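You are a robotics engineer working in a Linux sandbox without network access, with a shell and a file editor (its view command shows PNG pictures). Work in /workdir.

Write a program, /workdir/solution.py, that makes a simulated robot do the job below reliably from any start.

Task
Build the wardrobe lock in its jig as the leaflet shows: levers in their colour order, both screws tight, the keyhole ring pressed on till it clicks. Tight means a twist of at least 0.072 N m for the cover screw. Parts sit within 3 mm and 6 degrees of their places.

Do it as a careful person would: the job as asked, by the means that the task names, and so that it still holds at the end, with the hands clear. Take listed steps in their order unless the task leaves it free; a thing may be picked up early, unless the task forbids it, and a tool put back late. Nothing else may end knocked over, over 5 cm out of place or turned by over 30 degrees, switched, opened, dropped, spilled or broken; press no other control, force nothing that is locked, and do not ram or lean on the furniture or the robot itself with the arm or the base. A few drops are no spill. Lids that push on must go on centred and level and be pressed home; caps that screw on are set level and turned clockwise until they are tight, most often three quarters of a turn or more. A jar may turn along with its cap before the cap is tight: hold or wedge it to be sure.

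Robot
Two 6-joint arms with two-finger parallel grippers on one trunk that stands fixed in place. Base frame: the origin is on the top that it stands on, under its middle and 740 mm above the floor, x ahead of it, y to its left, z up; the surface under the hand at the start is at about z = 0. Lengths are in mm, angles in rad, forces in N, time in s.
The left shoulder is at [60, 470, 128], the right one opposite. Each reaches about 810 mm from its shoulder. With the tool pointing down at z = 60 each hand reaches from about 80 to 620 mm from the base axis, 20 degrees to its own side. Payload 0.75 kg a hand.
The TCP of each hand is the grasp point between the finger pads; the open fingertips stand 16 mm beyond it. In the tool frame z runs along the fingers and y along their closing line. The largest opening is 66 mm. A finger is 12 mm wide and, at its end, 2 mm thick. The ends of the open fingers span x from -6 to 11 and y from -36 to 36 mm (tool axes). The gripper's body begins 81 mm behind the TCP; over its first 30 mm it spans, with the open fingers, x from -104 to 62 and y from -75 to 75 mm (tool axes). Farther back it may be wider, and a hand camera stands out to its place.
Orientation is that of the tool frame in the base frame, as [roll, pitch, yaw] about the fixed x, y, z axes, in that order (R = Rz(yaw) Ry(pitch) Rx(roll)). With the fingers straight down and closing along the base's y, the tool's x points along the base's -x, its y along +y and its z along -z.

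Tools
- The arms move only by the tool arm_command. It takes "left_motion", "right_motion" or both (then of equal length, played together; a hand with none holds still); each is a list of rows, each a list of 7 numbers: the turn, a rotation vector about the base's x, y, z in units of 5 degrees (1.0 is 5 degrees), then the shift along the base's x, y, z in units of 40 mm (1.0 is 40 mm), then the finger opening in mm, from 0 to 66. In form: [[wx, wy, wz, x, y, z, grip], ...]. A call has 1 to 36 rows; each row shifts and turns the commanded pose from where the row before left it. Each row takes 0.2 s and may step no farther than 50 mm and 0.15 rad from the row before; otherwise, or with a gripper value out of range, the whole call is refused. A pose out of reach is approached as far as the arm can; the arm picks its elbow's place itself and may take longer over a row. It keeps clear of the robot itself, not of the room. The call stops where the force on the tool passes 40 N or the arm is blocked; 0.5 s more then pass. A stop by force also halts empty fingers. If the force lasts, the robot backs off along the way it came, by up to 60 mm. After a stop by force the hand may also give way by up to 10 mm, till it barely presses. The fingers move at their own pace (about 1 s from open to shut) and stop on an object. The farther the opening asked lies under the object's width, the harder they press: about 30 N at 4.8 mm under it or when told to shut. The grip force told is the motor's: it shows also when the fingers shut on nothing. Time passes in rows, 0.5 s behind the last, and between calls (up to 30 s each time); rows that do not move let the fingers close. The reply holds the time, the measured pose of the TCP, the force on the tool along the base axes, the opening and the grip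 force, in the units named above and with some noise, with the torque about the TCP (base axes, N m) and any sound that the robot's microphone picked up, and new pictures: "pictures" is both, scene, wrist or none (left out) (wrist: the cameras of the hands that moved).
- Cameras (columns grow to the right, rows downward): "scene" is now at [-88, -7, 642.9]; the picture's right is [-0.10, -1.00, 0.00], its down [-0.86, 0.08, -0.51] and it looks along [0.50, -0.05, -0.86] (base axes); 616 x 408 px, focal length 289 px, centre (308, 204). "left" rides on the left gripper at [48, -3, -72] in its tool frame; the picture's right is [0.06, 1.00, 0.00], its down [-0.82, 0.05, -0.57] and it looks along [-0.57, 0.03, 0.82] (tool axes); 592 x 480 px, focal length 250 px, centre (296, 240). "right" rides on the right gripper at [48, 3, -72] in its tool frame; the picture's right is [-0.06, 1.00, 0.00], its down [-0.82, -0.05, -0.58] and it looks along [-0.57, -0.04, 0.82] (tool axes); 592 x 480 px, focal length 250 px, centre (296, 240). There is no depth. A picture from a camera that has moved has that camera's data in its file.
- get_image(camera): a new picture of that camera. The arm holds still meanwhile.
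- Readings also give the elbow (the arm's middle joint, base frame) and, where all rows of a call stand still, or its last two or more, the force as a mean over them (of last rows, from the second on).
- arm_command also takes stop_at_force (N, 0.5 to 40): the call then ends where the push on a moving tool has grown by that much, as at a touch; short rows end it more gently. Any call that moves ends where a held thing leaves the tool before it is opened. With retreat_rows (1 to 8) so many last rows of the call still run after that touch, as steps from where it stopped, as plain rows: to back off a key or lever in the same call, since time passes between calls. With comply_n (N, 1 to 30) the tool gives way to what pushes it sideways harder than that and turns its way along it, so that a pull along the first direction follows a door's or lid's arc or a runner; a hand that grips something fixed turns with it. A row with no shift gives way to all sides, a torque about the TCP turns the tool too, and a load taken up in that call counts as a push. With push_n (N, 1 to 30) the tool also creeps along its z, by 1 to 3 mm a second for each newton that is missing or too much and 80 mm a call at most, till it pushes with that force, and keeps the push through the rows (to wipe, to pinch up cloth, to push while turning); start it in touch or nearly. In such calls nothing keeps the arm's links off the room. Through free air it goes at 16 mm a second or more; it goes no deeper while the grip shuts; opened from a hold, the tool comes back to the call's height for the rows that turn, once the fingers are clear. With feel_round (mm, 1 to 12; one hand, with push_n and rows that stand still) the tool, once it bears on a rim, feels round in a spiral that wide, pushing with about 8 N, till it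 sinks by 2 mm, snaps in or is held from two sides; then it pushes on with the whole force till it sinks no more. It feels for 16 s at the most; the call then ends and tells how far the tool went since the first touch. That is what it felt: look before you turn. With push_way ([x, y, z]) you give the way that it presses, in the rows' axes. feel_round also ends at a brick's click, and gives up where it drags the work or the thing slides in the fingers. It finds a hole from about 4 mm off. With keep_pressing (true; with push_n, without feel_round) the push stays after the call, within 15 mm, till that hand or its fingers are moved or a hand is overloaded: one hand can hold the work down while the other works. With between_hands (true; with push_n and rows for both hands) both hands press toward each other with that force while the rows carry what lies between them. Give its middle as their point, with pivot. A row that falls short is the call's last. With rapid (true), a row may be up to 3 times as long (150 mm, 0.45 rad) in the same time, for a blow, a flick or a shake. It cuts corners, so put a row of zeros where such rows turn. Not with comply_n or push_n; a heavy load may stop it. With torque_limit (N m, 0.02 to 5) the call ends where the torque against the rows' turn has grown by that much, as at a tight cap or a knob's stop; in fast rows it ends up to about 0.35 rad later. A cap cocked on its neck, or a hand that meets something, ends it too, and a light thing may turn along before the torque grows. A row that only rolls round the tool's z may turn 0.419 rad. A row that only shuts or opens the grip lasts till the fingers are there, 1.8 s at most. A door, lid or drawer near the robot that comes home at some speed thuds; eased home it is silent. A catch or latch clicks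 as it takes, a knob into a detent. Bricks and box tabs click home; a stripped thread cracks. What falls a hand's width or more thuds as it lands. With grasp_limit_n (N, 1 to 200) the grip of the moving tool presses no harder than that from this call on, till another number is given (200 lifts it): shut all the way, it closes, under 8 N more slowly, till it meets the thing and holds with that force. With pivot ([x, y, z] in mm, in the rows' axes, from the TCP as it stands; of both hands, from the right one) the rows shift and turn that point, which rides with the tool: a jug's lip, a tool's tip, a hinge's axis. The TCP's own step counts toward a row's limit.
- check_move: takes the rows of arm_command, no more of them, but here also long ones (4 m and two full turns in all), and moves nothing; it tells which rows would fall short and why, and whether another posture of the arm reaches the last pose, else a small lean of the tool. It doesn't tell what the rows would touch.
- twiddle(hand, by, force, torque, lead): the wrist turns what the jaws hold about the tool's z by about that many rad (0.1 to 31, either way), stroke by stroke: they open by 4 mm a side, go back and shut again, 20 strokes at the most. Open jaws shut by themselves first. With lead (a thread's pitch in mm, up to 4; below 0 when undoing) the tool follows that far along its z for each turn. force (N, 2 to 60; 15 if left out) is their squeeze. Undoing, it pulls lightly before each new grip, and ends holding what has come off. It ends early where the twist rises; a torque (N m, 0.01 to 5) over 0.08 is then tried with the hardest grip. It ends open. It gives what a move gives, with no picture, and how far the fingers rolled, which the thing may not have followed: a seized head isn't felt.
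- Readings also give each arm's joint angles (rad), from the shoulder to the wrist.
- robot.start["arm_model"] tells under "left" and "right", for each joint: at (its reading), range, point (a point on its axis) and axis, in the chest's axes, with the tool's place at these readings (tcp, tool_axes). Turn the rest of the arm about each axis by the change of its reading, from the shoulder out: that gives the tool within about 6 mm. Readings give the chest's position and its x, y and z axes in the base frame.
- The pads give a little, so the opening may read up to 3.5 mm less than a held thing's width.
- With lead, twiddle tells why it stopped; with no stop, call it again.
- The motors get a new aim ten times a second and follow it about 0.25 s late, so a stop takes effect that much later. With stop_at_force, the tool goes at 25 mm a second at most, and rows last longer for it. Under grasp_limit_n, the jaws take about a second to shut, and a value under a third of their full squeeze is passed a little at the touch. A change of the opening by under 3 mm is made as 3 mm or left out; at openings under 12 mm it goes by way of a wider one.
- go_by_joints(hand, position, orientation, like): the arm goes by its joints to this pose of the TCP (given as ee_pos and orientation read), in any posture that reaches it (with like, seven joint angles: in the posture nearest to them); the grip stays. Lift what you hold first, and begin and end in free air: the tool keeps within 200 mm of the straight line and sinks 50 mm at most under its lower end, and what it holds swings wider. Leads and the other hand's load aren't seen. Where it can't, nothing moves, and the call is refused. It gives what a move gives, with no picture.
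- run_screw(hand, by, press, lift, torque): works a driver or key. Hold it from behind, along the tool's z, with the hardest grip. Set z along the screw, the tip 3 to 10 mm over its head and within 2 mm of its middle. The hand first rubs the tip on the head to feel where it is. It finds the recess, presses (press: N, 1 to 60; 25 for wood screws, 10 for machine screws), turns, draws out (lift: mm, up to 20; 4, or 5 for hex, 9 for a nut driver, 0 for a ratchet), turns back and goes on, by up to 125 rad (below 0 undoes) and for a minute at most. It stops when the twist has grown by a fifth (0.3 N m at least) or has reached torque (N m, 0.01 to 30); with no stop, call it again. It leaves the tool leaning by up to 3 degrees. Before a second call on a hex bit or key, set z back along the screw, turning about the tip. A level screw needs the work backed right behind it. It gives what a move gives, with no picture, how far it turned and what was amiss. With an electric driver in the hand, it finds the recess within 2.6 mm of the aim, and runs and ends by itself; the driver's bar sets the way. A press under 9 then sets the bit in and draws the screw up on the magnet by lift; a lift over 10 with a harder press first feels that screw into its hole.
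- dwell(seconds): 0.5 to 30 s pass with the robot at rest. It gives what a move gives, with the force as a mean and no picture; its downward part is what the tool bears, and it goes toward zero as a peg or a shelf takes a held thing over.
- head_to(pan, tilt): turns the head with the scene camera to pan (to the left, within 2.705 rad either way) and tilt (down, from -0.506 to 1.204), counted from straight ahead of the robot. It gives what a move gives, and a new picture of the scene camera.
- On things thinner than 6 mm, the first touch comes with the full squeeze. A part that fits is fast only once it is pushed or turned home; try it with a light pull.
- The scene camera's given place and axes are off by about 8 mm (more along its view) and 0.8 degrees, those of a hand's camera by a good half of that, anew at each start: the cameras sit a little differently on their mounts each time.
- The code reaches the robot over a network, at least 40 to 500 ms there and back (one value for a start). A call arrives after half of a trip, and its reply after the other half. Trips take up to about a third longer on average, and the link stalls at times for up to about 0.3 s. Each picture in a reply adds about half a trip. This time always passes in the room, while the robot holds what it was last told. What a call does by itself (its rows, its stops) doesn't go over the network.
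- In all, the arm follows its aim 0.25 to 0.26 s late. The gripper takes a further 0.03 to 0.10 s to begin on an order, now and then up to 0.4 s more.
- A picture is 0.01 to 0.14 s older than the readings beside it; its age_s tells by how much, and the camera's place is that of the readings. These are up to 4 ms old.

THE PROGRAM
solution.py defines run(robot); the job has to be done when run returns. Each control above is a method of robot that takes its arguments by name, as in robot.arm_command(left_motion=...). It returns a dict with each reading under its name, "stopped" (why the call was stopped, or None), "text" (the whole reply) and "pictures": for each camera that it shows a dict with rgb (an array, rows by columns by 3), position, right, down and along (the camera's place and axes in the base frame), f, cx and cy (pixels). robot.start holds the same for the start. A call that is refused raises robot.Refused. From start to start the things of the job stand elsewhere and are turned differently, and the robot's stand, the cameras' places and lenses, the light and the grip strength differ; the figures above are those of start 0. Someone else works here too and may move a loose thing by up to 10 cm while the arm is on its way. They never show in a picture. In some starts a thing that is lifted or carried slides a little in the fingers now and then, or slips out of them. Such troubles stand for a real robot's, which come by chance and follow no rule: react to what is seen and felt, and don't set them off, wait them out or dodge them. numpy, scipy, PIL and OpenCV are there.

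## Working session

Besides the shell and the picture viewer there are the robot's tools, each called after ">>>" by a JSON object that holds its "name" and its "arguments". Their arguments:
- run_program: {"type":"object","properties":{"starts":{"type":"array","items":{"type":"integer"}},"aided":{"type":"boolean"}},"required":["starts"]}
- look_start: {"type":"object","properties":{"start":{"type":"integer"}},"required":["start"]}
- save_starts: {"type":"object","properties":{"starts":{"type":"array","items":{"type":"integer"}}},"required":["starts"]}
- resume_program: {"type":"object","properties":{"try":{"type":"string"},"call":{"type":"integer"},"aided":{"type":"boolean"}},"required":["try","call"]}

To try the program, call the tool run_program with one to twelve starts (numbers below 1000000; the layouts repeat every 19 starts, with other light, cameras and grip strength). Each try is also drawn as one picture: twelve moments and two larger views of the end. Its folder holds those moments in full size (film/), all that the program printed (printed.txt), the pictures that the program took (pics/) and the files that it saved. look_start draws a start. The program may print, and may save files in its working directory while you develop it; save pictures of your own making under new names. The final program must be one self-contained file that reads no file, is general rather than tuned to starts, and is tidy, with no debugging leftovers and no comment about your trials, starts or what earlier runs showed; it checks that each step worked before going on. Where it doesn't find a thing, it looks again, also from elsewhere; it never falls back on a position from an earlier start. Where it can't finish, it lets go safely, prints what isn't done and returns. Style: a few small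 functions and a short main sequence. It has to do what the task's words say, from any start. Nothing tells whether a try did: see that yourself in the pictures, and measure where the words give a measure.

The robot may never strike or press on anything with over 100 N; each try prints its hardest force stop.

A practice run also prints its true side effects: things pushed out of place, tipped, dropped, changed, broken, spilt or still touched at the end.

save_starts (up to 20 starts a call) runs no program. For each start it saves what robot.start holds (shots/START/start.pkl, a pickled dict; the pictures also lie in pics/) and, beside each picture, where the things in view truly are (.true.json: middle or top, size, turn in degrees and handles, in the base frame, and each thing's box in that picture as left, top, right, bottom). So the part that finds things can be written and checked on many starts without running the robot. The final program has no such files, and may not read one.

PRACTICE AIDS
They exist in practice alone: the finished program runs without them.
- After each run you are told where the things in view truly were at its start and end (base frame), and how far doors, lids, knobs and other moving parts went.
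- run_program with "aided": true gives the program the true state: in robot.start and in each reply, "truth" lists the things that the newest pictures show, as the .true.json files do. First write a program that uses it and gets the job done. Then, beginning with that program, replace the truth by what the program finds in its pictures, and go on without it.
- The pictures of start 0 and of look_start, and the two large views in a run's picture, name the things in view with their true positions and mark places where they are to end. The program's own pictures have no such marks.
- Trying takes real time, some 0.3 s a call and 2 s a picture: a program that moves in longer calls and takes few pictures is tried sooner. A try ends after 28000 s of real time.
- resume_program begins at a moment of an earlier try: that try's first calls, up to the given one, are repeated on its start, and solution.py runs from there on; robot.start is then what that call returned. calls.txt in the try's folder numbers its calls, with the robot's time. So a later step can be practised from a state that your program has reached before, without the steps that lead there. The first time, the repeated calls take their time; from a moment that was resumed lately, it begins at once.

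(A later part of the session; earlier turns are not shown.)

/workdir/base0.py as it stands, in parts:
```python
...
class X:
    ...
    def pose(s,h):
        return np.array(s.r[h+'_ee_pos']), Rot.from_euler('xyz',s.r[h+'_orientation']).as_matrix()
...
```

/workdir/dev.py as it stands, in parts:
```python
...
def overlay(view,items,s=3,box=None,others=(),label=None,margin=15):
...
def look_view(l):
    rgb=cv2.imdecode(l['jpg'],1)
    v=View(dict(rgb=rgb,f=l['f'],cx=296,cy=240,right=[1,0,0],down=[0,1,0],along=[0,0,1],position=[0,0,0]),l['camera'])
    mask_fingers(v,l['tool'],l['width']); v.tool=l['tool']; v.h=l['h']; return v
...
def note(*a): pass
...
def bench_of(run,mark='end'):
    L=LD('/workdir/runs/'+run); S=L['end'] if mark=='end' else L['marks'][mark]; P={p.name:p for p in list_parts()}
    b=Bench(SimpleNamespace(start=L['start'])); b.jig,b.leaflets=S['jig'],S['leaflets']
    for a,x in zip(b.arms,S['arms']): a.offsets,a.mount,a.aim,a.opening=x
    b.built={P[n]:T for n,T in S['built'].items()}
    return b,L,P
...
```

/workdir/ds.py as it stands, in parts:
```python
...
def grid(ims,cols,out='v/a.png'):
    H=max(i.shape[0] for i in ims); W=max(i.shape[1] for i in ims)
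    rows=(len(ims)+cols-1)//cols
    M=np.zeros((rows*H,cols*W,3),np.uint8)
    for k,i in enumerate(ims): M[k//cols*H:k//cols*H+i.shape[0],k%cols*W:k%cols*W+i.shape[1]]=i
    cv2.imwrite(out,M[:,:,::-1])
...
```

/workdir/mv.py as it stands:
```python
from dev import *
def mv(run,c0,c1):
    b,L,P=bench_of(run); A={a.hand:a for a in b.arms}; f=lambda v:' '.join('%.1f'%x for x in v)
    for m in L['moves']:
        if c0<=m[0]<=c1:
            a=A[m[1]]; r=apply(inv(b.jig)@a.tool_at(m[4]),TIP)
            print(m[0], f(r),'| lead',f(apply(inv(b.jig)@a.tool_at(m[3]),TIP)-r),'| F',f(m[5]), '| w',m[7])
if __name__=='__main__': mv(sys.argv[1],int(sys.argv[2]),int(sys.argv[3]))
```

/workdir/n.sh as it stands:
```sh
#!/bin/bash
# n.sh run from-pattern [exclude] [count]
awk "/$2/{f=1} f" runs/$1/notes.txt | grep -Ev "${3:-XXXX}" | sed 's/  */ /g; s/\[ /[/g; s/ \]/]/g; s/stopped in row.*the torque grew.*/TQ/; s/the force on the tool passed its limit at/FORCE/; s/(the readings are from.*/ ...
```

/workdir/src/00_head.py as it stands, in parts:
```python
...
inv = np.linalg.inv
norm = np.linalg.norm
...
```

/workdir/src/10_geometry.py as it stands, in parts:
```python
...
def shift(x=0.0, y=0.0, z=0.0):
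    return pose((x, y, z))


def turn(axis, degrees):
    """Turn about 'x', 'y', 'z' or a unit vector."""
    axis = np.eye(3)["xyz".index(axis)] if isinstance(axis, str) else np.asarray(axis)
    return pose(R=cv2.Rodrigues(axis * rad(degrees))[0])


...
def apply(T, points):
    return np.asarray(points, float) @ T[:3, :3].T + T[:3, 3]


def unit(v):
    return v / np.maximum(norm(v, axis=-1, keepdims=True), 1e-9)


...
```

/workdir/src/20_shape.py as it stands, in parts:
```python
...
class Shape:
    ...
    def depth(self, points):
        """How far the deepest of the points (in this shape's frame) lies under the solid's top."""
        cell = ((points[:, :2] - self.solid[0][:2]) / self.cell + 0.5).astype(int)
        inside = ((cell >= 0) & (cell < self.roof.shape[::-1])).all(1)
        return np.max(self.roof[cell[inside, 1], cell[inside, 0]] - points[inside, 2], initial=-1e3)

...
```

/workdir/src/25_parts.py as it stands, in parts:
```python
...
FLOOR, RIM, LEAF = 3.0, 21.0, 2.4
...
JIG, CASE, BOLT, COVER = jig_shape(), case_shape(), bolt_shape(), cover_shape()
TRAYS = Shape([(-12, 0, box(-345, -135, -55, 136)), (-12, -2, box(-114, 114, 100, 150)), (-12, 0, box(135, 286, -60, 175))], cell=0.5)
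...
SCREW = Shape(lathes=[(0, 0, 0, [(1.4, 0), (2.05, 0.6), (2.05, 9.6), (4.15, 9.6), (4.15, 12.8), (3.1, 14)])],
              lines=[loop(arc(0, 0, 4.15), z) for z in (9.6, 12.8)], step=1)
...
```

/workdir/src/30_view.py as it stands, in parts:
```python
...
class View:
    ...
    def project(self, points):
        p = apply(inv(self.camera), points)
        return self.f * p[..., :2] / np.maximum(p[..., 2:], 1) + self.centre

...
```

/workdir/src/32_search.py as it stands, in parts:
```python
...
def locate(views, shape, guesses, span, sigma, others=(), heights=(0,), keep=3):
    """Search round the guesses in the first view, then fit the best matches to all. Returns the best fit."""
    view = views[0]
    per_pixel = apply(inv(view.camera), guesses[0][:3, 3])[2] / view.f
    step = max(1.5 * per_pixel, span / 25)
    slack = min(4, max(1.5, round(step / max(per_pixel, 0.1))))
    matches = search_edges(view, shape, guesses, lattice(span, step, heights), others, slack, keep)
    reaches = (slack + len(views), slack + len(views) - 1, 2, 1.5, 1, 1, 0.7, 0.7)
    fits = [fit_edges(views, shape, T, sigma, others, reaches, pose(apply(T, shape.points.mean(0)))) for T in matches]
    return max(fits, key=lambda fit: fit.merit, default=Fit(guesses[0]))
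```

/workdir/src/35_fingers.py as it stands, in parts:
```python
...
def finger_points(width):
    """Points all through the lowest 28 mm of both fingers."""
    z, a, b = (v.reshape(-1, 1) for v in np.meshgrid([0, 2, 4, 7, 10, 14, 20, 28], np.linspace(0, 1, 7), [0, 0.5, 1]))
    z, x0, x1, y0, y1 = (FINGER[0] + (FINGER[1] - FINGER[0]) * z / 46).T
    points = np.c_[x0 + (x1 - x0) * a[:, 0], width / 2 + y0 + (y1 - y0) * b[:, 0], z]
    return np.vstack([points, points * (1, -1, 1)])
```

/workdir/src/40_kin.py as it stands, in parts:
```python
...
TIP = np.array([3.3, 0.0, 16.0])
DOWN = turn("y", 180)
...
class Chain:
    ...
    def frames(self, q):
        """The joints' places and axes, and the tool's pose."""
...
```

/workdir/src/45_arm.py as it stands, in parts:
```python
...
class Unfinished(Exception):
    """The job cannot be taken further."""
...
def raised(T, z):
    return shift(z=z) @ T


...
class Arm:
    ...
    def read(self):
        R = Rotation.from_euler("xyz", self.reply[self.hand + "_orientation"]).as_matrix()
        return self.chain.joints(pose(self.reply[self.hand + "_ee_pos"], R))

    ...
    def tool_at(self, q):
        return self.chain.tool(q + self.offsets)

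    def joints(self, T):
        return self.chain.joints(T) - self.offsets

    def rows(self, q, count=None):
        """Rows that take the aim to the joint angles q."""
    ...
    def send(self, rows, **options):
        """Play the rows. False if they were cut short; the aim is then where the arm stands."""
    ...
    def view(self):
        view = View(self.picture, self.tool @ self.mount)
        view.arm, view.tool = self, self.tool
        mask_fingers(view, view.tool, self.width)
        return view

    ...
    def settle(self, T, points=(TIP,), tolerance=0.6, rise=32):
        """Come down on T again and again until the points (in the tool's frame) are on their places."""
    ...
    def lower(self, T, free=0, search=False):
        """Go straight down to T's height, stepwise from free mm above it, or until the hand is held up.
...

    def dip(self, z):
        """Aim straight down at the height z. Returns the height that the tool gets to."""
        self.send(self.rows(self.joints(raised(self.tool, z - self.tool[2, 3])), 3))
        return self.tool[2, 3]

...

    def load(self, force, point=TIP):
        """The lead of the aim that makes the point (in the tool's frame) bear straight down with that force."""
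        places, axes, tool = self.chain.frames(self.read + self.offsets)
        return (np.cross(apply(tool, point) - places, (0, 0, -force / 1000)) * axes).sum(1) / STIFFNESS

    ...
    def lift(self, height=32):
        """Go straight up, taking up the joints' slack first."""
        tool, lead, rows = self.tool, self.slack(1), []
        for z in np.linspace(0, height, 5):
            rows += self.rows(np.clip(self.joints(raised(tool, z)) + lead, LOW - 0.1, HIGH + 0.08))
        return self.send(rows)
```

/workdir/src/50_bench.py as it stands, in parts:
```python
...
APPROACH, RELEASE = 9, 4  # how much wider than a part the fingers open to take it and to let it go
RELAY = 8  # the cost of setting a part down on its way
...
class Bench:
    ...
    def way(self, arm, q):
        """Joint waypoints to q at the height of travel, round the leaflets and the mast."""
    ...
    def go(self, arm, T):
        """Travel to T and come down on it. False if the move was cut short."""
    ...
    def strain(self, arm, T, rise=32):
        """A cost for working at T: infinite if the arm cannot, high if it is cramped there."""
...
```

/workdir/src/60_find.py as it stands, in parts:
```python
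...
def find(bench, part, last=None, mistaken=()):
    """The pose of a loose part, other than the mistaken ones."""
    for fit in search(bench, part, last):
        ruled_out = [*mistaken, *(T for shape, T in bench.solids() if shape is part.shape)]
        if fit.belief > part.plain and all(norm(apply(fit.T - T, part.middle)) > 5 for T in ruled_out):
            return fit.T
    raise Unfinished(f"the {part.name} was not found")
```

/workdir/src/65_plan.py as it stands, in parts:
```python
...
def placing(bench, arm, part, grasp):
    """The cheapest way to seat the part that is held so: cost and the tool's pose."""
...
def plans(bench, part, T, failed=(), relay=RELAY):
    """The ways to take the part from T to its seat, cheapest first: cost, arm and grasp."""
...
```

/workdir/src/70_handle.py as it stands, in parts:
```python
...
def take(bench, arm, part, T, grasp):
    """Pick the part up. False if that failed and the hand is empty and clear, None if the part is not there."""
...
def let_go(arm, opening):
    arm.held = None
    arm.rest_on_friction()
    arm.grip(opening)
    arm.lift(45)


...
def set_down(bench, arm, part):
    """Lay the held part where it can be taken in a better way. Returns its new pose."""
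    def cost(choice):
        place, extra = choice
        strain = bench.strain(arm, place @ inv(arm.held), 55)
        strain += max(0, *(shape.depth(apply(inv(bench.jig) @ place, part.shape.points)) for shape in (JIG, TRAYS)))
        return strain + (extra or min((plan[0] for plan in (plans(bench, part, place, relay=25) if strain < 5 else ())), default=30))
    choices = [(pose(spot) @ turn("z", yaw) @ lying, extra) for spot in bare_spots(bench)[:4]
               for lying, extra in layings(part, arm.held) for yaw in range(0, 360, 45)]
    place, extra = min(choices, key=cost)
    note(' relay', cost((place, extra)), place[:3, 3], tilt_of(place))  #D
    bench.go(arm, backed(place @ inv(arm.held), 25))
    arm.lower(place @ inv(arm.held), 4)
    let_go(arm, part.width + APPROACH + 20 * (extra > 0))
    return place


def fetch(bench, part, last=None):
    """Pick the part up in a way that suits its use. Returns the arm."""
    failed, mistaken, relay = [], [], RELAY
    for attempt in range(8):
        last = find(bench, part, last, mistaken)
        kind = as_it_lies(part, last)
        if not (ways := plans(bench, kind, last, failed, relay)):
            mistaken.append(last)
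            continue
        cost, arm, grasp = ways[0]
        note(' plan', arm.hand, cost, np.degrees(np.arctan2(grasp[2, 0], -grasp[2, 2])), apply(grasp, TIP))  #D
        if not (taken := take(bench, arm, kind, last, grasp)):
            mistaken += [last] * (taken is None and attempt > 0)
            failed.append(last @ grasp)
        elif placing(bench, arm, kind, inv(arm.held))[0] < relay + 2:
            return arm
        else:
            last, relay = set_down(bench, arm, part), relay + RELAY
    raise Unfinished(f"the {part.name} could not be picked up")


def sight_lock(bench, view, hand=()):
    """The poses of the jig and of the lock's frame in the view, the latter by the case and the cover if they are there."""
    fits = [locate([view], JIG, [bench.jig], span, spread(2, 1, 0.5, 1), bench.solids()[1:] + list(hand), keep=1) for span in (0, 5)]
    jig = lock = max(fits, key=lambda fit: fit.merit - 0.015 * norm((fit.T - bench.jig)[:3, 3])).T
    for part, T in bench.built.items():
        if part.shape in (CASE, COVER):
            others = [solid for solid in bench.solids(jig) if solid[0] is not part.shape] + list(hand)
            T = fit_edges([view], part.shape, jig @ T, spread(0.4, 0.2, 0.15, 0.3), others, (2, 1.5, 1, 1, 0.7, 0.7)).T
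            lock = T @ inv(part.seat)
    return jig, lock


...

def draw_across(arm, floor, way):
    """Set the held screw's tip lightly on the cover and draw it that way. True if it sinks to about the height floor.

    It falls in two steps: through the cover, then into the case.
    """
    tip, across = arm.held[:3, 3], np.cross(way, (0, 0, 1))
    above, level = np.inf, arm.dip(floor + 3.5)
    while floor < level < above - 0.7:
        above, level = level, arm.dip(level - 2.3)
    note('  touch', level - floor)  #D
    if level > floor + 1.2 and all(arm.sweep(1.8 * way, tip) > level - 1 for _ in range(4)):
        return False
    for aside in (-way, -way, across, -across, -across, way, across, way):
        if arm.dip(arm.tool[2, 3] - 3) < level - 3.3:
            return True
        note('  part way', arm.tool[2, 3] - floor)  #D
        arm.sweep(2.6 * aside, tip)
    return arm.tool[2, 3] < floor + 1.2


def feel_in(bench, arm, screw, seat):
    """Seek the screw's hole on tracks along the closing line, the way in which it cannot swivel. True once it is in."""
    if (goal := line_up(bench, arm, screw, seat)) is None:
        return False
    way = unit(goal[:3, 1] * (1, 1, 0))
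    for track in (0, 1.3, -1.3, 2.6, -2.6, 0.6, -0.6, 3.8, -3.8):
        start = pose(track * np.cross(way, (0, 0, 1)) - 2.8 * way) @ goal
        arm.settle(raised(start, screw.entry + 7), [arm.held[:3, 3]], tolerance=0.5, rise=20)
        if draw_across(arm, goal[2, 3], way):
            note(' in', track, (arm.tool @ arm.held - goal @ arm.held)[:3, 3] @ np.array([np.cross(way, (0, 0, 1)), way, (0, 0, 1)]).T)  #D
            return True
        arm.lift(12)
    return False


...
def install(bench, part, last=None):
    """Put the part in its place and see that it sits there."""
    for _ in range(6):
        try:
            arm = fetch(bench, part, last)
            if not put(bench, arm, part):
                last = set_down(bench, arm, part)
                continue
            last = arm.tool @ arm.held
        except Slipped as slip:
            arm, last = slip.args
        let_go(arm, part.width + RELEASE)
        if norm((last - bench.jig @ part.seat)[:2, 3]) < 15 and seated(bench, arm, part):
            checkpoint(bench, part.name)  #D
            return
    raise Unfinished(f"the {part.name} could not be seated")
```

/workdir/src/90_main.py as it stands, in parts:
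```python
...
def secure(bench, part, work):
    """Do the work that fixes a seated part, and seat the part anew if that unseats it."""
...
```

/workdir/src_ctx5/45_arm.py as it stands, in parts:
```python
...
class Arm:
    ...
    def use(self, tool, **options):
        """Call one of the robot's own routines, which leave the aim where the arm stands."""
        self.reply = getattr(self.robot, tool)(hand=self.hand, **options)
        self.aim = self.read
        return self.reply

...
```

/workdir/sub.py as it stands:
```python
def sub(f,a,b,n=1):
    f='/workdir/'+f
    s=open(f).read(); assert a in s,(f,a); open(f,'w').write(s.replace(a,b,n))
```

```bash
cd /workdir && ./n.sh 059_start11 "done guide" "settle| miss " 70 | cut -c1-150; echo; ./n.sh 059_start14 "done cover secured" "settle| miss " 60 | cut -c1-150
```

```text
188/45 ==== done guide sleeve wall 386 cpu 56 sim 475
193/47 inspect cover False 0.91 tilt 0.38 [-5.3 4.6 0.7] 
193/47 plan right 0.44 -0.00 [0. 0. -1.5]
195/48 hover 0.91 272 [0.1 0.3 0.3]
199/48 down [16.8 3.1 0.7]
201/48 grip 0.72 56.80 [0.4 -0.2 -1.4]
203/48 !! arm_command stopped in row 8 (right hand): the held thing left the tool; the commanded pose is now the measured one []
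210/50 refit cover 0.35 [-41.9 47. 77.6] [([367, -58, 11], -92, 20)]
214/51 again 45 16850
214/51 change 0.30 [338. -18. 18.5]
214/51 inspect cover True 0.44 tilt 172.93 [7.2 27.6 -12.1] [([367, -58, 11], -92, 20)]
214/51 change 0.29 [334. -30. 18.5]
214/51 inspect cover True 0.44 tilt 172.93 [7.2 27.6 -12.1] [([367, -58, 11], -92, 20)]
219/52 again 15 41766
219/52 change 0.82 [362. -54. 18.5]
223/54 inspect cover True 0.89 tilt 19.79 [-6.5 4.5 0.4] [([367, -58, 11], -92, 20)]
223/54 plan right 6.04 -8.00 [-0.3 0. -1.5]
225/55 hover 0.92 272 [0.1 0.2 -0.2]
232/55 down [17.7 13.4 13.3 13.2 13.2]
232/55 blocked [-2.1 0.2 -13.8]
237/57 refit cover 0.89 [-6.5 4.4 0.4] [([367, -58, 11], -92, 20)]
237/57 plan right 5.95 -0.00 [0. 0. -1.5]
239/58 hover 0.88 272 [-0.1 0. -0.1]
246/58 down [15.6 12.3 12.2 12.2 12.1]
246/58 blocked [-0. 0.2 -12.9]
251/60 refit cover 0.89 [-6.7 4.8 0.7] [([367, -58, 11], -92, 20)]
251/60 plan right 7.45 -0.00 [0. 0. -1.5]
253/61 hover 0.93 267 [0.3 -0.3 -0.6]
262/61 down [16.1 13.1 13. 12.9 12.9]
262/61 blocked [1.1 0.4 -13.6]
267/63 refit cover 0.85 [-6.4 4.6 0.5] [([367, -58, 11], -92, 20)]
267/63 plan right 7.74 8.00 [-0.3 0. -1.5]
270/64 hover 0.88 272 [-0.2 0. -0.1]
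276/64 down [15.4 12.8 12.7 12.6 12.5]
276/64 blocked [1.2 0.3 -13.3]
281/66 refit cover 0.88 [-6.6 4.7 0.5] [([367, -58, 11], -92, 20)]
281/66 plan right 8.50 -24.00 [-1. 0. -1.3]
283/67 hover 0.92 256 [0.1 0. -0.1]
287/67 down [17.8 14.3 14.2]
287/67 blocked [-7. -0.1 -13.4]
292/69 refit cover 0.74 [-6.6 4.6 0.6] [([367, -58, 11], -92, 20)]
292/69 plan right 8.58 24.00 [-1. 0. -1.3]
295/70 hover 0.92 272 [-0. -0.2 -0.]
298/70 down [18.8 14.2 14.1]
298/70 blocked [6.6 0.9 -13.9]
303/72 refit cover 0.89 [-6.4 4.7 0.5] [([367, -58, 11], -92, 20)]
303/72 plan right 9.65 -0.00 [0. 0. -1.5]
305/73 hover 0.92 262 [-0. 0. -0.5]
314/73 down [14.9 12.9 12.8 12.7 12.7]
314/73 blocked [0.7 -0.3 -13.6]
319/75 refit cover 0.91 [-6.4 4.6 0.5] [([367, -58, 11], -92, 20)]
319/75 plan right 9.58 -0.00 [0. 0. -1.5]
322/76 hover 0.88 272 [-0.2 0. -0.2]
332/76 down [15.8 8.2 7.8 6.9 6.4 6.3]
332/76 blocked [0. -2.9 -5.7]

256/62 ==== done cover secured wall 495 cpu 76 sim 613
283/73 inspect first screw False 0.65 tilt 74.99 [-1.8 -1. 0.6] 
283/73 plan right 6.21 45.00 [1.7 -0.4 9.7]
285/74 hover 0.53 67 [-0.7 -2.6 0.1]
288/74 down [17.8 9.4]
288/74 blocked [-4.5 1.4 -8.1]
293/76 refit first screw 0.65 [-1.5 -1.1 0.3] [([263, -32, 4], 69, 75)]
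293/76 plan right 7.33 -50.00 [1.9 -0.4 9.9]
295/77 hover 0.64 59 [-0.2 -0.2 -0.]
298/77 down [17.9 9.4 9.4]
298/77 blocked [3.1 -2.2 -8.6]
303/79 refit first screw 0.66 [-1.8 -0.9 0.1] [([114, 127, 4], -109, 75), ([263, -32, 4], 69, 75)]
303/79 plan right 8.19 45.00 [1.6 -0.7 9.7]
305/80 hover 0.69 65 [0.6 0.1 0.1]
310/80 down [17.9 8.3 8.3 8.5]
310/80 blocked [-5.5 -0.2 -7.6]
315/82 refit first screw 0.62 [-2. -0.7 -0.1] [([263, -32, 4], 69, 75)]
315/82 plan right 9.09 50.00 [1.9 0. 9.9]
317/83 hover 0.51 60 [-1.4 -0.1 -0.]
319/83 down [17.3 12.1]
319/83 blocked [-5.6 0.1 -10.7]
324/85 refit first screw 0.58 [-1.8 -0.8 0.6] [([263, -32, 4], 69, 75)]
324/85 plan right 8.82 -50.00 [1.7 -0.8 9.9]
326/86 hover 0.68 73 [0.9 -0.2 0.]
330/86 down [17.8 7.4 7.4 7.3]
330/86 blocked [3.9 -0.1 -6.9]
335/88 refit first screw 0.66 [-1.6 -1.2 -0.2] [([114, 127, 4], -109, 75), ([263, -32, 4], 69, 75)]
335/88 plan right 9.08 -50.00 [1.9 0.4 9.9]
337/89 hover 0.66 72 [0.3 -0.3 -0.1]
343/89 down [18.2 13.9]
343/89 blocked [5. 3.7 -12.5]
348/91 refit first screw 0.65 [-1.9 -1.1 0.8] [([263, -32, 4], 69, 75)]
348/91 plan right 8.77 45.00 [1.7 0.4 9.7]
350/92 hover 0.54 49 [-1.7 -1.5 -0.1]
353/92 down [17.7 13.5 13.6]
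353/92 blocked [-8. -2.7 -10.8]
358/94 refit first screw 0.66 [-1.7 -1.2 0.7] [([263, -32, 4], 69, 75)]
358/94 plan right 9.97 45.00 [1.6 -0.7 9.7]
360/95 hover 0.67 66 [0.2 -0.5 0.1]
367/95 down [17.9 7.3 7.3]
367/95 blocked [-3.9 -0.5 -7.2]
```

```bash
cd /workdir && ./n.sh 059_start1 "340.87" "settle|down \[| miss " 300 | cut -c1-120 | awk '/touch|part way/{printf "%s%s:%s ", ($2=="touch"?"T":"p"), substr($1,1,index($1,"/")-1), $NF; n=1; next} {if(n)print ""; n=0; print}' | head -70
```

```text
340/87 held 0.75 25 [-0. 0. -0. -0. -0. -0.] [([185, 62, 51], 171, 3)]
T344:5.61 p349:3.39 p351:3.37 p353:3.37 p355:3.23 p357:3.16 p359:2.94 p361:2.77 p363:2.75 T372:5.23 T382:5.21 T394:5.14 T402:5.10 T410:5.15 T421:5.03 T430:5.06 T440:5.14 
445/87 relay 1.32 [100. -127.7 1.5] 75.00
458/89 refit first screw 0.60 [-2.5 -2.5 1.4] [([101, -119, 4], -176, 76), ([166, -89, 4], -128, 75)]
458/89 plan left 0.87 40.00 [1.6 0.3 9.6]
460/90 hover 0.56 65 [0.6 -3.4 -0.]
468/90 grip 1.21 7.70 [-1.6 0.5 -0.4]
471/91 held 0.61 22 [-0. -0.1 0. -0. -0. -0.] [([185, 61, 58], 163, 1)]
474/92 held 0.61 22 [-0. -0.1 0. -0. -0. -0.] [([185, 62, 51], 163, 1)]
T477:4.15 T486:3.97 T495:3.86 T504:3.88 T512:3.65 T521:3.78 T530:3.62 T538:3.27 T549:3.46 
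554/92 relay 1.51 [100. -127.7 1.5] 75.00
567/94 refit first screw 0.64 [-2.4 -1.7 1.2] [([103, -117, 4], -176, 76), ([166, -89, 4], -128, 75)]
567/94 plan left 0.91 40.00 [1.6 0.3 9.6]
569/95 hover 0.57 65 [-0.4 -0.5 0.1]
577/95 grip 1.33 7.70 [-1.2 3.1 -0.7]
580/96 held 0.77 23 [-0.1 0.2 -0. 0. -0. 0.] [([184, 61, 56], 171, 2)]
582/97 held 0.78 24 [0. -0.1 -0. 0. -0. 0.] [([184, 62, 50], 171, 3)]
T585:5.99 T593:5.95 T602:6.14 T613:5.97 T622:5.75 p627:3.52 p629:3.62 p631:3.50 p633:3.43 p635:3.44 p637:3.40 p639:2.91 p641:3.10 T646:5.66 T655:5.09 T664:5.38 T673:5.03 
678/97 relay 1.52 [100. -127.7 1.5] 75.00
691/99 refit first screw 0.65 [-2.8 -2.1 1.7] [([103, -119, 4], -176, 76), ([166, -89, 4], -128, 75)]
691/99 plan left 0.86 40.00 [1.6 0.3 9.6]
693/100 hover 0.58 65 [0.8 -0.5 0.1]
701/100 grip 1.02 7.70 [-0.4 -0.2 -0.9]
704/101 held 0.58 24 [-0.3 0.1 -0.1 -0. 0. 0.] [([185, 61, 57], 160, 2)]
706/102 held 0.63 24 [-0. 0. -0. -0. 0. 0.] [([185, 62, 50], 160, 2)]
T709:5.79 T718:5.74 T727:5.73 T736:5.75 T744:5.31 T753:5.34 T762:5.12 T770:5.19 T779:4.90 
784/102 relay 1.57 [100. -127.7 1.5] 75.00
797/104 refit first screw 0.63 [-2.1 -1.9 1.5] [([103, -119, 4], -177, 76), ([166, -89, 4], -128, 75)]
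797/104 plan left 0.84 40.00 [1.6 0.3 9.6]
799/105 hover 0.55 65 [0.4 -0.4 0.1]
807/105 grip 1.03 7.70 [-2.1 -0.4 0.2]
810/106 held 0.84 23 [0.2 0. 0.1 0. -0. 0.] [([185, 60, 56], 159, 1)]
812/107 held 0.73 23 [-0. 0. 0. 0. -0. 0.] [([184, 62, 50], 159, 1)]
T815:5.93 T825:5.92 T834:5.52 T844:5.39 T854:5.43 T864:5.51 T873:5.44 T883:5.54 T893:5.31 
898/107 relay 1.52 [100. -127.7 1.5] 75.00
910/109 refit first screw 0.67 [-1.8 -2.2 1.7] [([102, -118, 4], -178, 76), ([166, -89, 4], -128, 75)]
910/109 plan left 0.88 40.00 [1.6 0.3 9.6]
912/110 hover 0.57 65 [0.1 -2.9 -0.1]
920/110 grip 1.12 7.70 [-2.2 0.4 0.1]
923/111 held 0.62 24 [-0. 0. 0. -0. -0. 0.] [([185, 61, 58], 162, 1)]
925/112 held 0.62 24 [0. -0. 0. 0. -0. -0.] [([184, 62, 53], 161, 1)]
T929:3.69 T939:3.56 T950:3.37 T958:3.36 T967:2.96 T976:2.66 T988:2.59 T998:2.82 T1009:2.56 
1014/112 relay 1.44 [100. -127.7 1.5] 75.00
```

```bash
cd /workdir && python mv.py 059_start1 344 366; cat > t.py <<'E'
from dev import *
b,L,P=bench_of('059_start1'); ims=[]
for i in (54,87,90,91,97,102,107,112):
    l=L['looks'][i]; v=look_view(l); u,w=v.project(apply(b.jig,(-41,-18,23))).astype(int)
    print(i,[(t['name'][5:],t['centre'],t['yaw']) for t in l['truth'] if t['name'] in('lock cover','lock case')])
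    lock=sight_lock(b,v)[1]
    ims.append(overlay(v,[(COVER,lock@shift(z=RIM))],2.5,(u-60,w-60,u+60,w+60),label=str(i)))
grid(ims,4)
E
python t.py
```

```text
344 -41.6 -20.4 32.7 | lead 0.1 -0.1 -2.2 | F -0.5 -10.2 10.6 | w 7.7
345 -41.4 -20.0 32.5 | lead 0.9 1.0 -2.0 | F -1.5 -15.3 11.3 | w 7.7
346 -41.4 -19.8 32.5 | lead 1.8 2.3 -2.0 | F -1.9 2.0 8.9 | w 7.7
347 -40.7 -18.7 32.3 | lead 2.0 2.7 -1.8 | F -3.1 -8.2 11.9 | w 7.7
348 -39.3 -17.0 30.5 | lead 1.5 2.4 0.0 | F -2.0 -12.8 10.7 | w 7.7
349 -39.3 -16.9 30.5 | lead 0.1 -0.1 -3.0 | F -0.4 -17.8 14.2 | w 7.7
350 -39.5 -16.9 30.5 | lead -1.2 -2.2 -3.1 | F 1.0 -12.9 12.6 | w 7.7
351 -39.6 -16.9 30.5 | lead 0.1 -0.0 -3.0 | F -1.0 -19.4 13.5 | w 7.7
352 -39.6 -16.9 30.6 | lead -1.2 -2.1 -3.1 | F -0.2 -12.6 12.5 | w 7.7
353 -39.6 -16.9 30.5 | lead -0.0 0.0 -3.0 | F -0.8 -2.8 9.6 | w 7.7
354 -39.6 -16.9 30.5 | lead 1.3 -0.7 -4.2 | F -0.6 -17.0 15.1 | w 7.7
355 -39.5 -16.8 30.4 | lead -0.1 -0.1 -3.0 | F 0.0 -16.6 13.1 | w 7.7
356 -40.2 -16.5 30.5 | lead -0.7 0.3 -1.7 | F 0.0 4.5 5.8 | w 7.7
357 -40.6 -16.5 30.5 | lead 0.4 0.0 -3.0 | F -1.1 -20.7 15.0 | w 7.7
358 -40.8 -16.4 30.5 | lead -0.7 0.6 -1.8 | F -0.4 -11.7 10.7 | w 7.7
359 -40.9 -16.4 30.3 | lead 0.1 -0.0 -2.8 | F -0.4 -18.7 14.2 | w 7.7
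360 -40.8 -16.2 30.3 | lead 1.4 1.9 -2.7 | F -2.3 -4.1 11.1 | w 7.7
361 -41.1 -16.0 30.2 | lead 0.3 -0.2 -2.9 | F -1.7 -14.2 13.8 | w 7.7
362 -41.1 -16.0 30.2 | lead 1.5 -0.9 -4.2 | F -0.5 -17.4 15.3 | w 7.7
363 -41.2 -15.9 30.2 | lead 0.1 -0.1 -3.0 | F 0.0 -18.1 14.1 | w 7.7
364 -41.1 -15.7 30.2 | lead 1.4 1.7 -2.9 | F -2.3 -4.4 10.2 | w 7.7
365 -43.5 -14.9 36.4 | lead 6.7 1.3 22.7 | F -0.9 2.6 -7.9 | w 7.7
366 -40.3 -22.9 39.4 | lead 0.1 1.4 -0.6 | F 0.3 -5.0 5.6 | w 7.7
54 [('case', [203.0, 20.0, 27.0], -90.0), ('cover', [203.0, 20.0, 34.0], -90.0)]
87 [('case', [203.0, 20.0, 27.0], -90.0), ('cover', [203.0, 20.0, 34.0], -90.0)]
90 [('case', [203.0, 20.0, 27.0], -90.0), ('cover', [205.0, 20.0, 34.0], -92.0)]Traceback (most recent call last):
  File "/workdir/t.py", line 6, in <module>
    lock=sight_lock(b,v)[1]
         ~~~~~~~~~~^^^^^
  File "/workdir/src/70_handle.py", line 110, in sight_lock
    fits = [locate([view], JIG, [bench.jig], span, spread(2, 1, 0.5, 1), bench.solids()[1:] + list(hand), keep=1) for span in (0, 5)]
            ~~~~~~^^^^^^^^^^^^^^^^^^^^^^^^^^^^^^^^^^^^^^^^^^^^^^^^^^^^^^^^^^^^^^^^^^^^^^^^^^^^^^^^^^^^^^^^^^^^^^^
  File "/workdir/src/32_search.py", line 45, in locate
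    matches = search_edges(view, shape, guesses, lattice(span, step, heights), others, slack, keep)
                                                 ~~~~~~~^^^^^^^^^^^^^^^^^^^^^
  File "/workdir/src/32_search.py", line 34, in lattice
    line = np.arange(-(span // step), span // step + 0.5) * step
                       ~~~~~^^~~~~~
ZeroDivisionError: float floor division by zero
```

View /workdir/v/a.png

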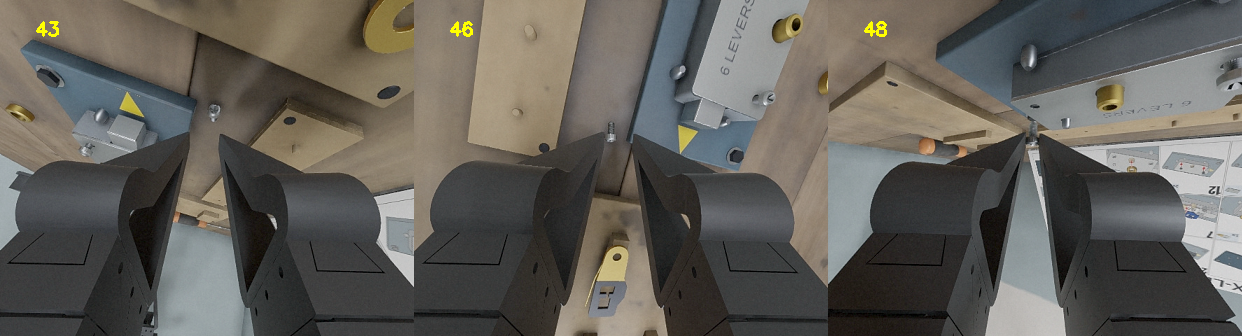

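```bash
cd /workdir && python - <<'E'
from sub import sub
sub('src/32_search.py','''    per_pixel = apply(inv(view.camera), guesses[0][:3, 3])[2] / view.f
''','''    per_pixel = max(20, apply(inv(view.camera), guesses[0][:3, 3])[2]) / view.f
''')
sub('src/32_search.py','step / max(per_pixel, 0.1)','step / per_pixel')
s=open('src/45_arm.py').read()
a=s.index('    def dip('); b=s.index('    def load(')
s=s[:a]+'''    def touch(self, floor):
        """Go down in small steps, to the height floor at most, until the hand bears lightly on something. Returns its height."""
        above = np.inf
        while floor < self.tool[2, 3] < above - 0.7:
            above = self.tool[2, 3]
            self.send(self.rows(self.joints(raised(self.tool, min(-2.4, floor + 5 - above))), 2))
        return self.tool[2, 3]

    def scrape(self, by, point):
        """Draw the point (in the tool's frame) along by the wrist alone, bit by bit. True as soon as it sinks."""
        start = apply(self.tool, point)
        places, axes, _ = self.chain.frames(self.read + self.offsets)
        turns = np.linalg.pinv(np.cross(axes, start - places)[3:5].T) @ unit(by)
        for _ in range(int(norm(by)) + 5):
            self.send(self.rows(self.aim + np.r_[0, 0, 0, turns, 0]))
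            moved = apply(self.tool, point) - start
            if moved[2] < -0.8 or moved @ by > by @ by:
                break
        note('   scraped', moved)  #D
        return moved[2] < -0.8

'''+s[b:]
open('src/45_arm.py','w').write(s)
s=open('src/70_handle.py').read()
a=s.index('def draw_across'); b=s.index('def feel_in(')
s=s[:a]+'''def draw_across(arm, floor, way):
    """Set the held screw's tip lightly on the cover and draw it that way. True if it sinks to about the height floor.

    It falls in two steps: through the cover, which it may drag along, then into the case.
    """
    tip, level = arm.held[:3, 3], arm.touch(floor - 1)
    note('  touch', level - floor)  #D
    if level > floor + 1.2 and not arm.scrape(5.5 * way, tip):
        return False
    for distance in (-2.5, 3.5, -1.5):
        if arm.touch(level - 4) < level - 3.3:
            return True
        note('  part way', arm.tool[2, 3] - floor)  #D
        arm.scrape(distance * way, tip)
    return arm.touch(level - 4) < max(level - 3.3, floor + 1.2)


'''+s[b:]
a=s.index('def fetch('); b=s.index('def sight_lock(')
s=s[:a]+'''def drag(bench, part, T):
    """Draw a part that cannot be gripped where it lies into the open, under the shut fingers. Returns its new pose."""
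    def cost(step):
        rubs = [depth_in(bench.obstacles(), apply(T, part.shape.points) + k * step) for k in (0.2, 0.4, 0.7, 1)]
        return sum(rubs) + min((way[0] for way in plans(bench, part, pose(step) @ T)), default=30) + norm(step) / 30
    step = min((apply(turn("z", yaw), (far, 0, 0)) for far in (20, 45) for yaw in range(0, 360, 30)), key=cost)
    tools = [pose(apply(T, part.middle)) @ turn("z", yaw) @ turn("y", pitch) @ DOWN @ pose(-TIP) for yaw in range(0, 360, 30) for pitch in (0, 20)]
    arm, tool = min(((arm, tool) for arm in bench.arms for tool in tools), key=lambda way: bench.strain(*way)
                    + bench.strain(way[0], pose(step) @ way[1]) + depth_in(bench.obstacles(), apply(way[1], finger_points(0))))
    arm.opening = 0
    if np.isfinite(bench.strain(arm, tool)) and bench.go(arm, raised(tool, 25)) and arm.settle(raised(tool, 20), tolerance=1):
        left = arm.lower(raised(tool, -5), 12)
        arm.send(arm.rows(arm.joints(pose(step) @ arm.tool_at(arm.aim)), 10))
        note(' dragged', left, step, (arm.tool - tool)[:3, 3])  #D
    arm.lift(45)
    return pose(step) @ T


def fetch(bench, part, last=None):
    """Pick the part up in a way that suits its use. Returns the arm."""
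    failed, mistaken, relay = [], [], RELAY
    for attempt in range(12):
        last = find(bench, part, last, mistaken)
        if not (ways := plans(bench, part, last, failed, relay)):
            mistaken.append(last)
            continue
        cost, arm, kind, grasp = ways[0]
        note(' plan', arm.hand, cost, np.degrees(np.arctan2(grasp[2, 0], -grasp[2, 2])), apply(grasp, TIP), kind.width)  #D
        if not (taken := take(bench, arm, kind, last, grasp)):
            mistaken += [last] * (taken is None and attempt > 0)
            failed.append(last @ grasp)
            if taken is not None and len(failed) % 3 == 0:
                last = drag(bench, part, last)
        elif placing(bench, arm, kind, inv(arm.held))[0] < relay + 2:
            return arm
        else:
            last, relay = set_down(bench, arm, part), relay + RELAY
    raise Unfinished(f"the {part.name} could not be picked up")


'''+s[b:]
s=s.replace('''                last = set_down(bench, arm, part)
                continue''','''                last = set_down(bench, arm, part)
                for cover in [other for other in bench.built if other.shape is COVER and part.shape is SCREW]:
                    secure(bench, cover, square)
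                continue''')
s=s.replace('let_go(arm, part.width + APPROACH + 20 * (extra > 0))','let_go(arm, arm.width + APPROACH + 20 * (extra > 0))')
s=s.replace('''        strain += max(0, *(shape.depth(apply(inv(bench.jig) @ place, part.shape.points)) for shape in (JIG, TRAYS)))''','''        strain += depth_in(bench.obstacles(), apply(place, part.shape.points))''')
open('src/70_handle.py','w').write(s)
E
sed -n 60,111p src/20_shape.py; sed -n 30,56p src/35_fingers.py; grep -n "TIP =" src/*
```

```text
                    continue
                cosine = (r0 + (r1 - r0) * (eye[2] - z0) / (z1 - z0)) / max(norm(to_eye), 1e-6)
                for side in (-1, 1) if abs(cosine) < 0.9 else ():
                    a = np.arctan2(to_eye[1], to_eye[0]) + side * np.arccos(cosine)
                    ends = [(x + r * np.cos(a), y + r * np.sin(a), z) for r, z in ((r0, z0), (r1, z1))]
                    samples.append(sample_line(ends, min(self.step, 1.5)))
        return (np.vstack(part) for part in zip(*samples))

    @cached_property
    def solid(self):
        corners = [self.points] + [[(x + k * r, y + k * r, z) for r, z in profile for k in (-1, 1)]
                                   for x, y, _, profile in self.lathes]
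        low, high = np.vstack(corners).min(0) - 1, np.vstack(corners).max(0) + 1
        size = ((high - low)[1::-1] / self.cell).astype(int) + 2
        top, bottom = np.full(size, -1e3, "f4"), np.full(size, 1e3, "f4")
        slabs = list(self.slabs)
        for x, y, bore, profile in self.lathes:
            for (r0, z0), (r1, z1) in zip(profile, profile[1:]):
                slabs.append((z0, z1, arc(x, y, min(r0, r1)), *[arc(x, y, bore)] * bool(bore)))
        for z0, z1, *outlines in slabs:
            mask = np.zeros(size, "u1")
            cv2.fillPoly(mask, [np.int32(np.round((np.array(o) - low[:2]) / self.cell)) for o in outlines], 1)
            mask = (cv2.erode(mask, np.ones((3, 3))) > 0) & (z1 > z0)
            top[mask], bottom[mask] = np.maximum(top[mask], z1), np.minimum(bottom[mask], z0)
        return low, high, top, bottom

    @cached_property
    def roof(self):
        return cv2.dilate(self.solid[2], cv2.getStructuringElement(cv2.MORPH_ELLIPSE, (9, 9)))

    def depth(self, points):
        """How far the deepest of the points (in this shape's frame) lies under the solid's top."""
        cell = ((points[:, :2] - self.solid[0][:2]) / self.cell + 0.5).astype(int)
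        inside = ((cell >= 0) & (cell < self.roof.shape[::-1])).all(1)
        return np.max(self.roof[cell[inside, 1], cell[inside, 0]] - points[inside, 2], initial=-1e3)

    def hides(self, points, eye):
        """Which of the points (in this shape's frame) the solid hides from eye."""
        low, high, top, bottom = self.solid
        ray = eye - points
        ray[np.abs(ray) < 1e-9] = 1e-9
        a, b = (low - points) / ray, (high - points) / ray
        near = np.minimum(a, b).max(1).clip(0, 1)
        far = np.maximum(a, b).min(1).clip(0, 1)
        hidden = np.zeros(len(points), bool)
        crossing = far > near
        t = near[crossing, None] + (far - near)[crossing, None] * np.linspace(0.02, 1, 40) ** 1.5
        p = points[crossing, None] + ray[crossing, None] * t[..., None]
        cell = ((p[..., :2] - low[:2]) / self.cell + 0.5).astype(int)
        i, j = cell[..., 1], cell[..., 0]
        hidden[crossing] = ((p[..., 2] < top[i, j] - 0.1) & (p[..., 2] > bottom[i, j] + 0.1)).any(1)
        return hidden
    dx, dy = cv2.Sobel(grey, cv2.CV_32F, 1, 0), cv2.Sobel(grey, cv2.CV_32F, 0, 1)
    pixels = view.project(points)
    normals = unit(view.project(points + tangents) - pixels)[:, ::-1] * (1, -1)
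    middles = view.project(finger_corners(width)[:, :2].mean((1, 2)))[(points[:, 1] < 0).astype(int)]
    normals *= np.sign(((pixels - middles) * normals).sum(1))[:, None]
    moves = lattice(14, 1, np.arange(-14, 15))
    pixels = view.project(points[::2] + moves[:, None])
    brighter = view.sample(dx, pixels) * normals[::2, 0] + view.sample(dy, pixels) * normals[::2, 1]
    T = pose(moves[np.tanh(brighter).mean(1).argmax()])
    outline = SimpleNamespace(edges=lambda eye: (points, tangents), hides=lambda p, eye: np.zeros(len(p), bool))
    fit = fit_edges([view], outline, T, spread(4, 4, 0.4, 0.4), reaches=(4, 3, 2, 2, 1.5, 1, 1, 0.8, 0.8))
    return inv(fit.T) @ mount, fit.score


def mask_fingers(view, tool, width):
    for finger in apply(tool, finger_corners(width)):
        for piece in zip(finger, finger[1:]):
            cv2.fillConvexPoly(view.free, cv2.convexHull(np.int32(view.project(np.vstack(piece)).round())), 0)
    view.free = cv2.erode(view.free, np.ones((7, 7)))


def finger_points(width):
    """Points all through the lowest 28 mm of both fingers."""
    z, a, b = (v.reshape(-1, 1) for v in np.meshgrid([0, 2, 4, 7, 10, 14, 20, 28], np.linspace(0, 1, 7), [0, 0.5, 1]))
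    z, x0, x1, y0, y1 = (FINGER[0] + (FINGER[1] - FINGER[0]) * z / 46).T
    points = np.c_[x0 + (x1 - x0) * a[:, 0], width / 2 + y0 + (y1 - y0) * b[:, 0], z]
    return np.vstack([points, points * (1, -1, 1)])
src/40_kin.py:5:TIP = np.array([3.3, 0.0, 16.0])
```

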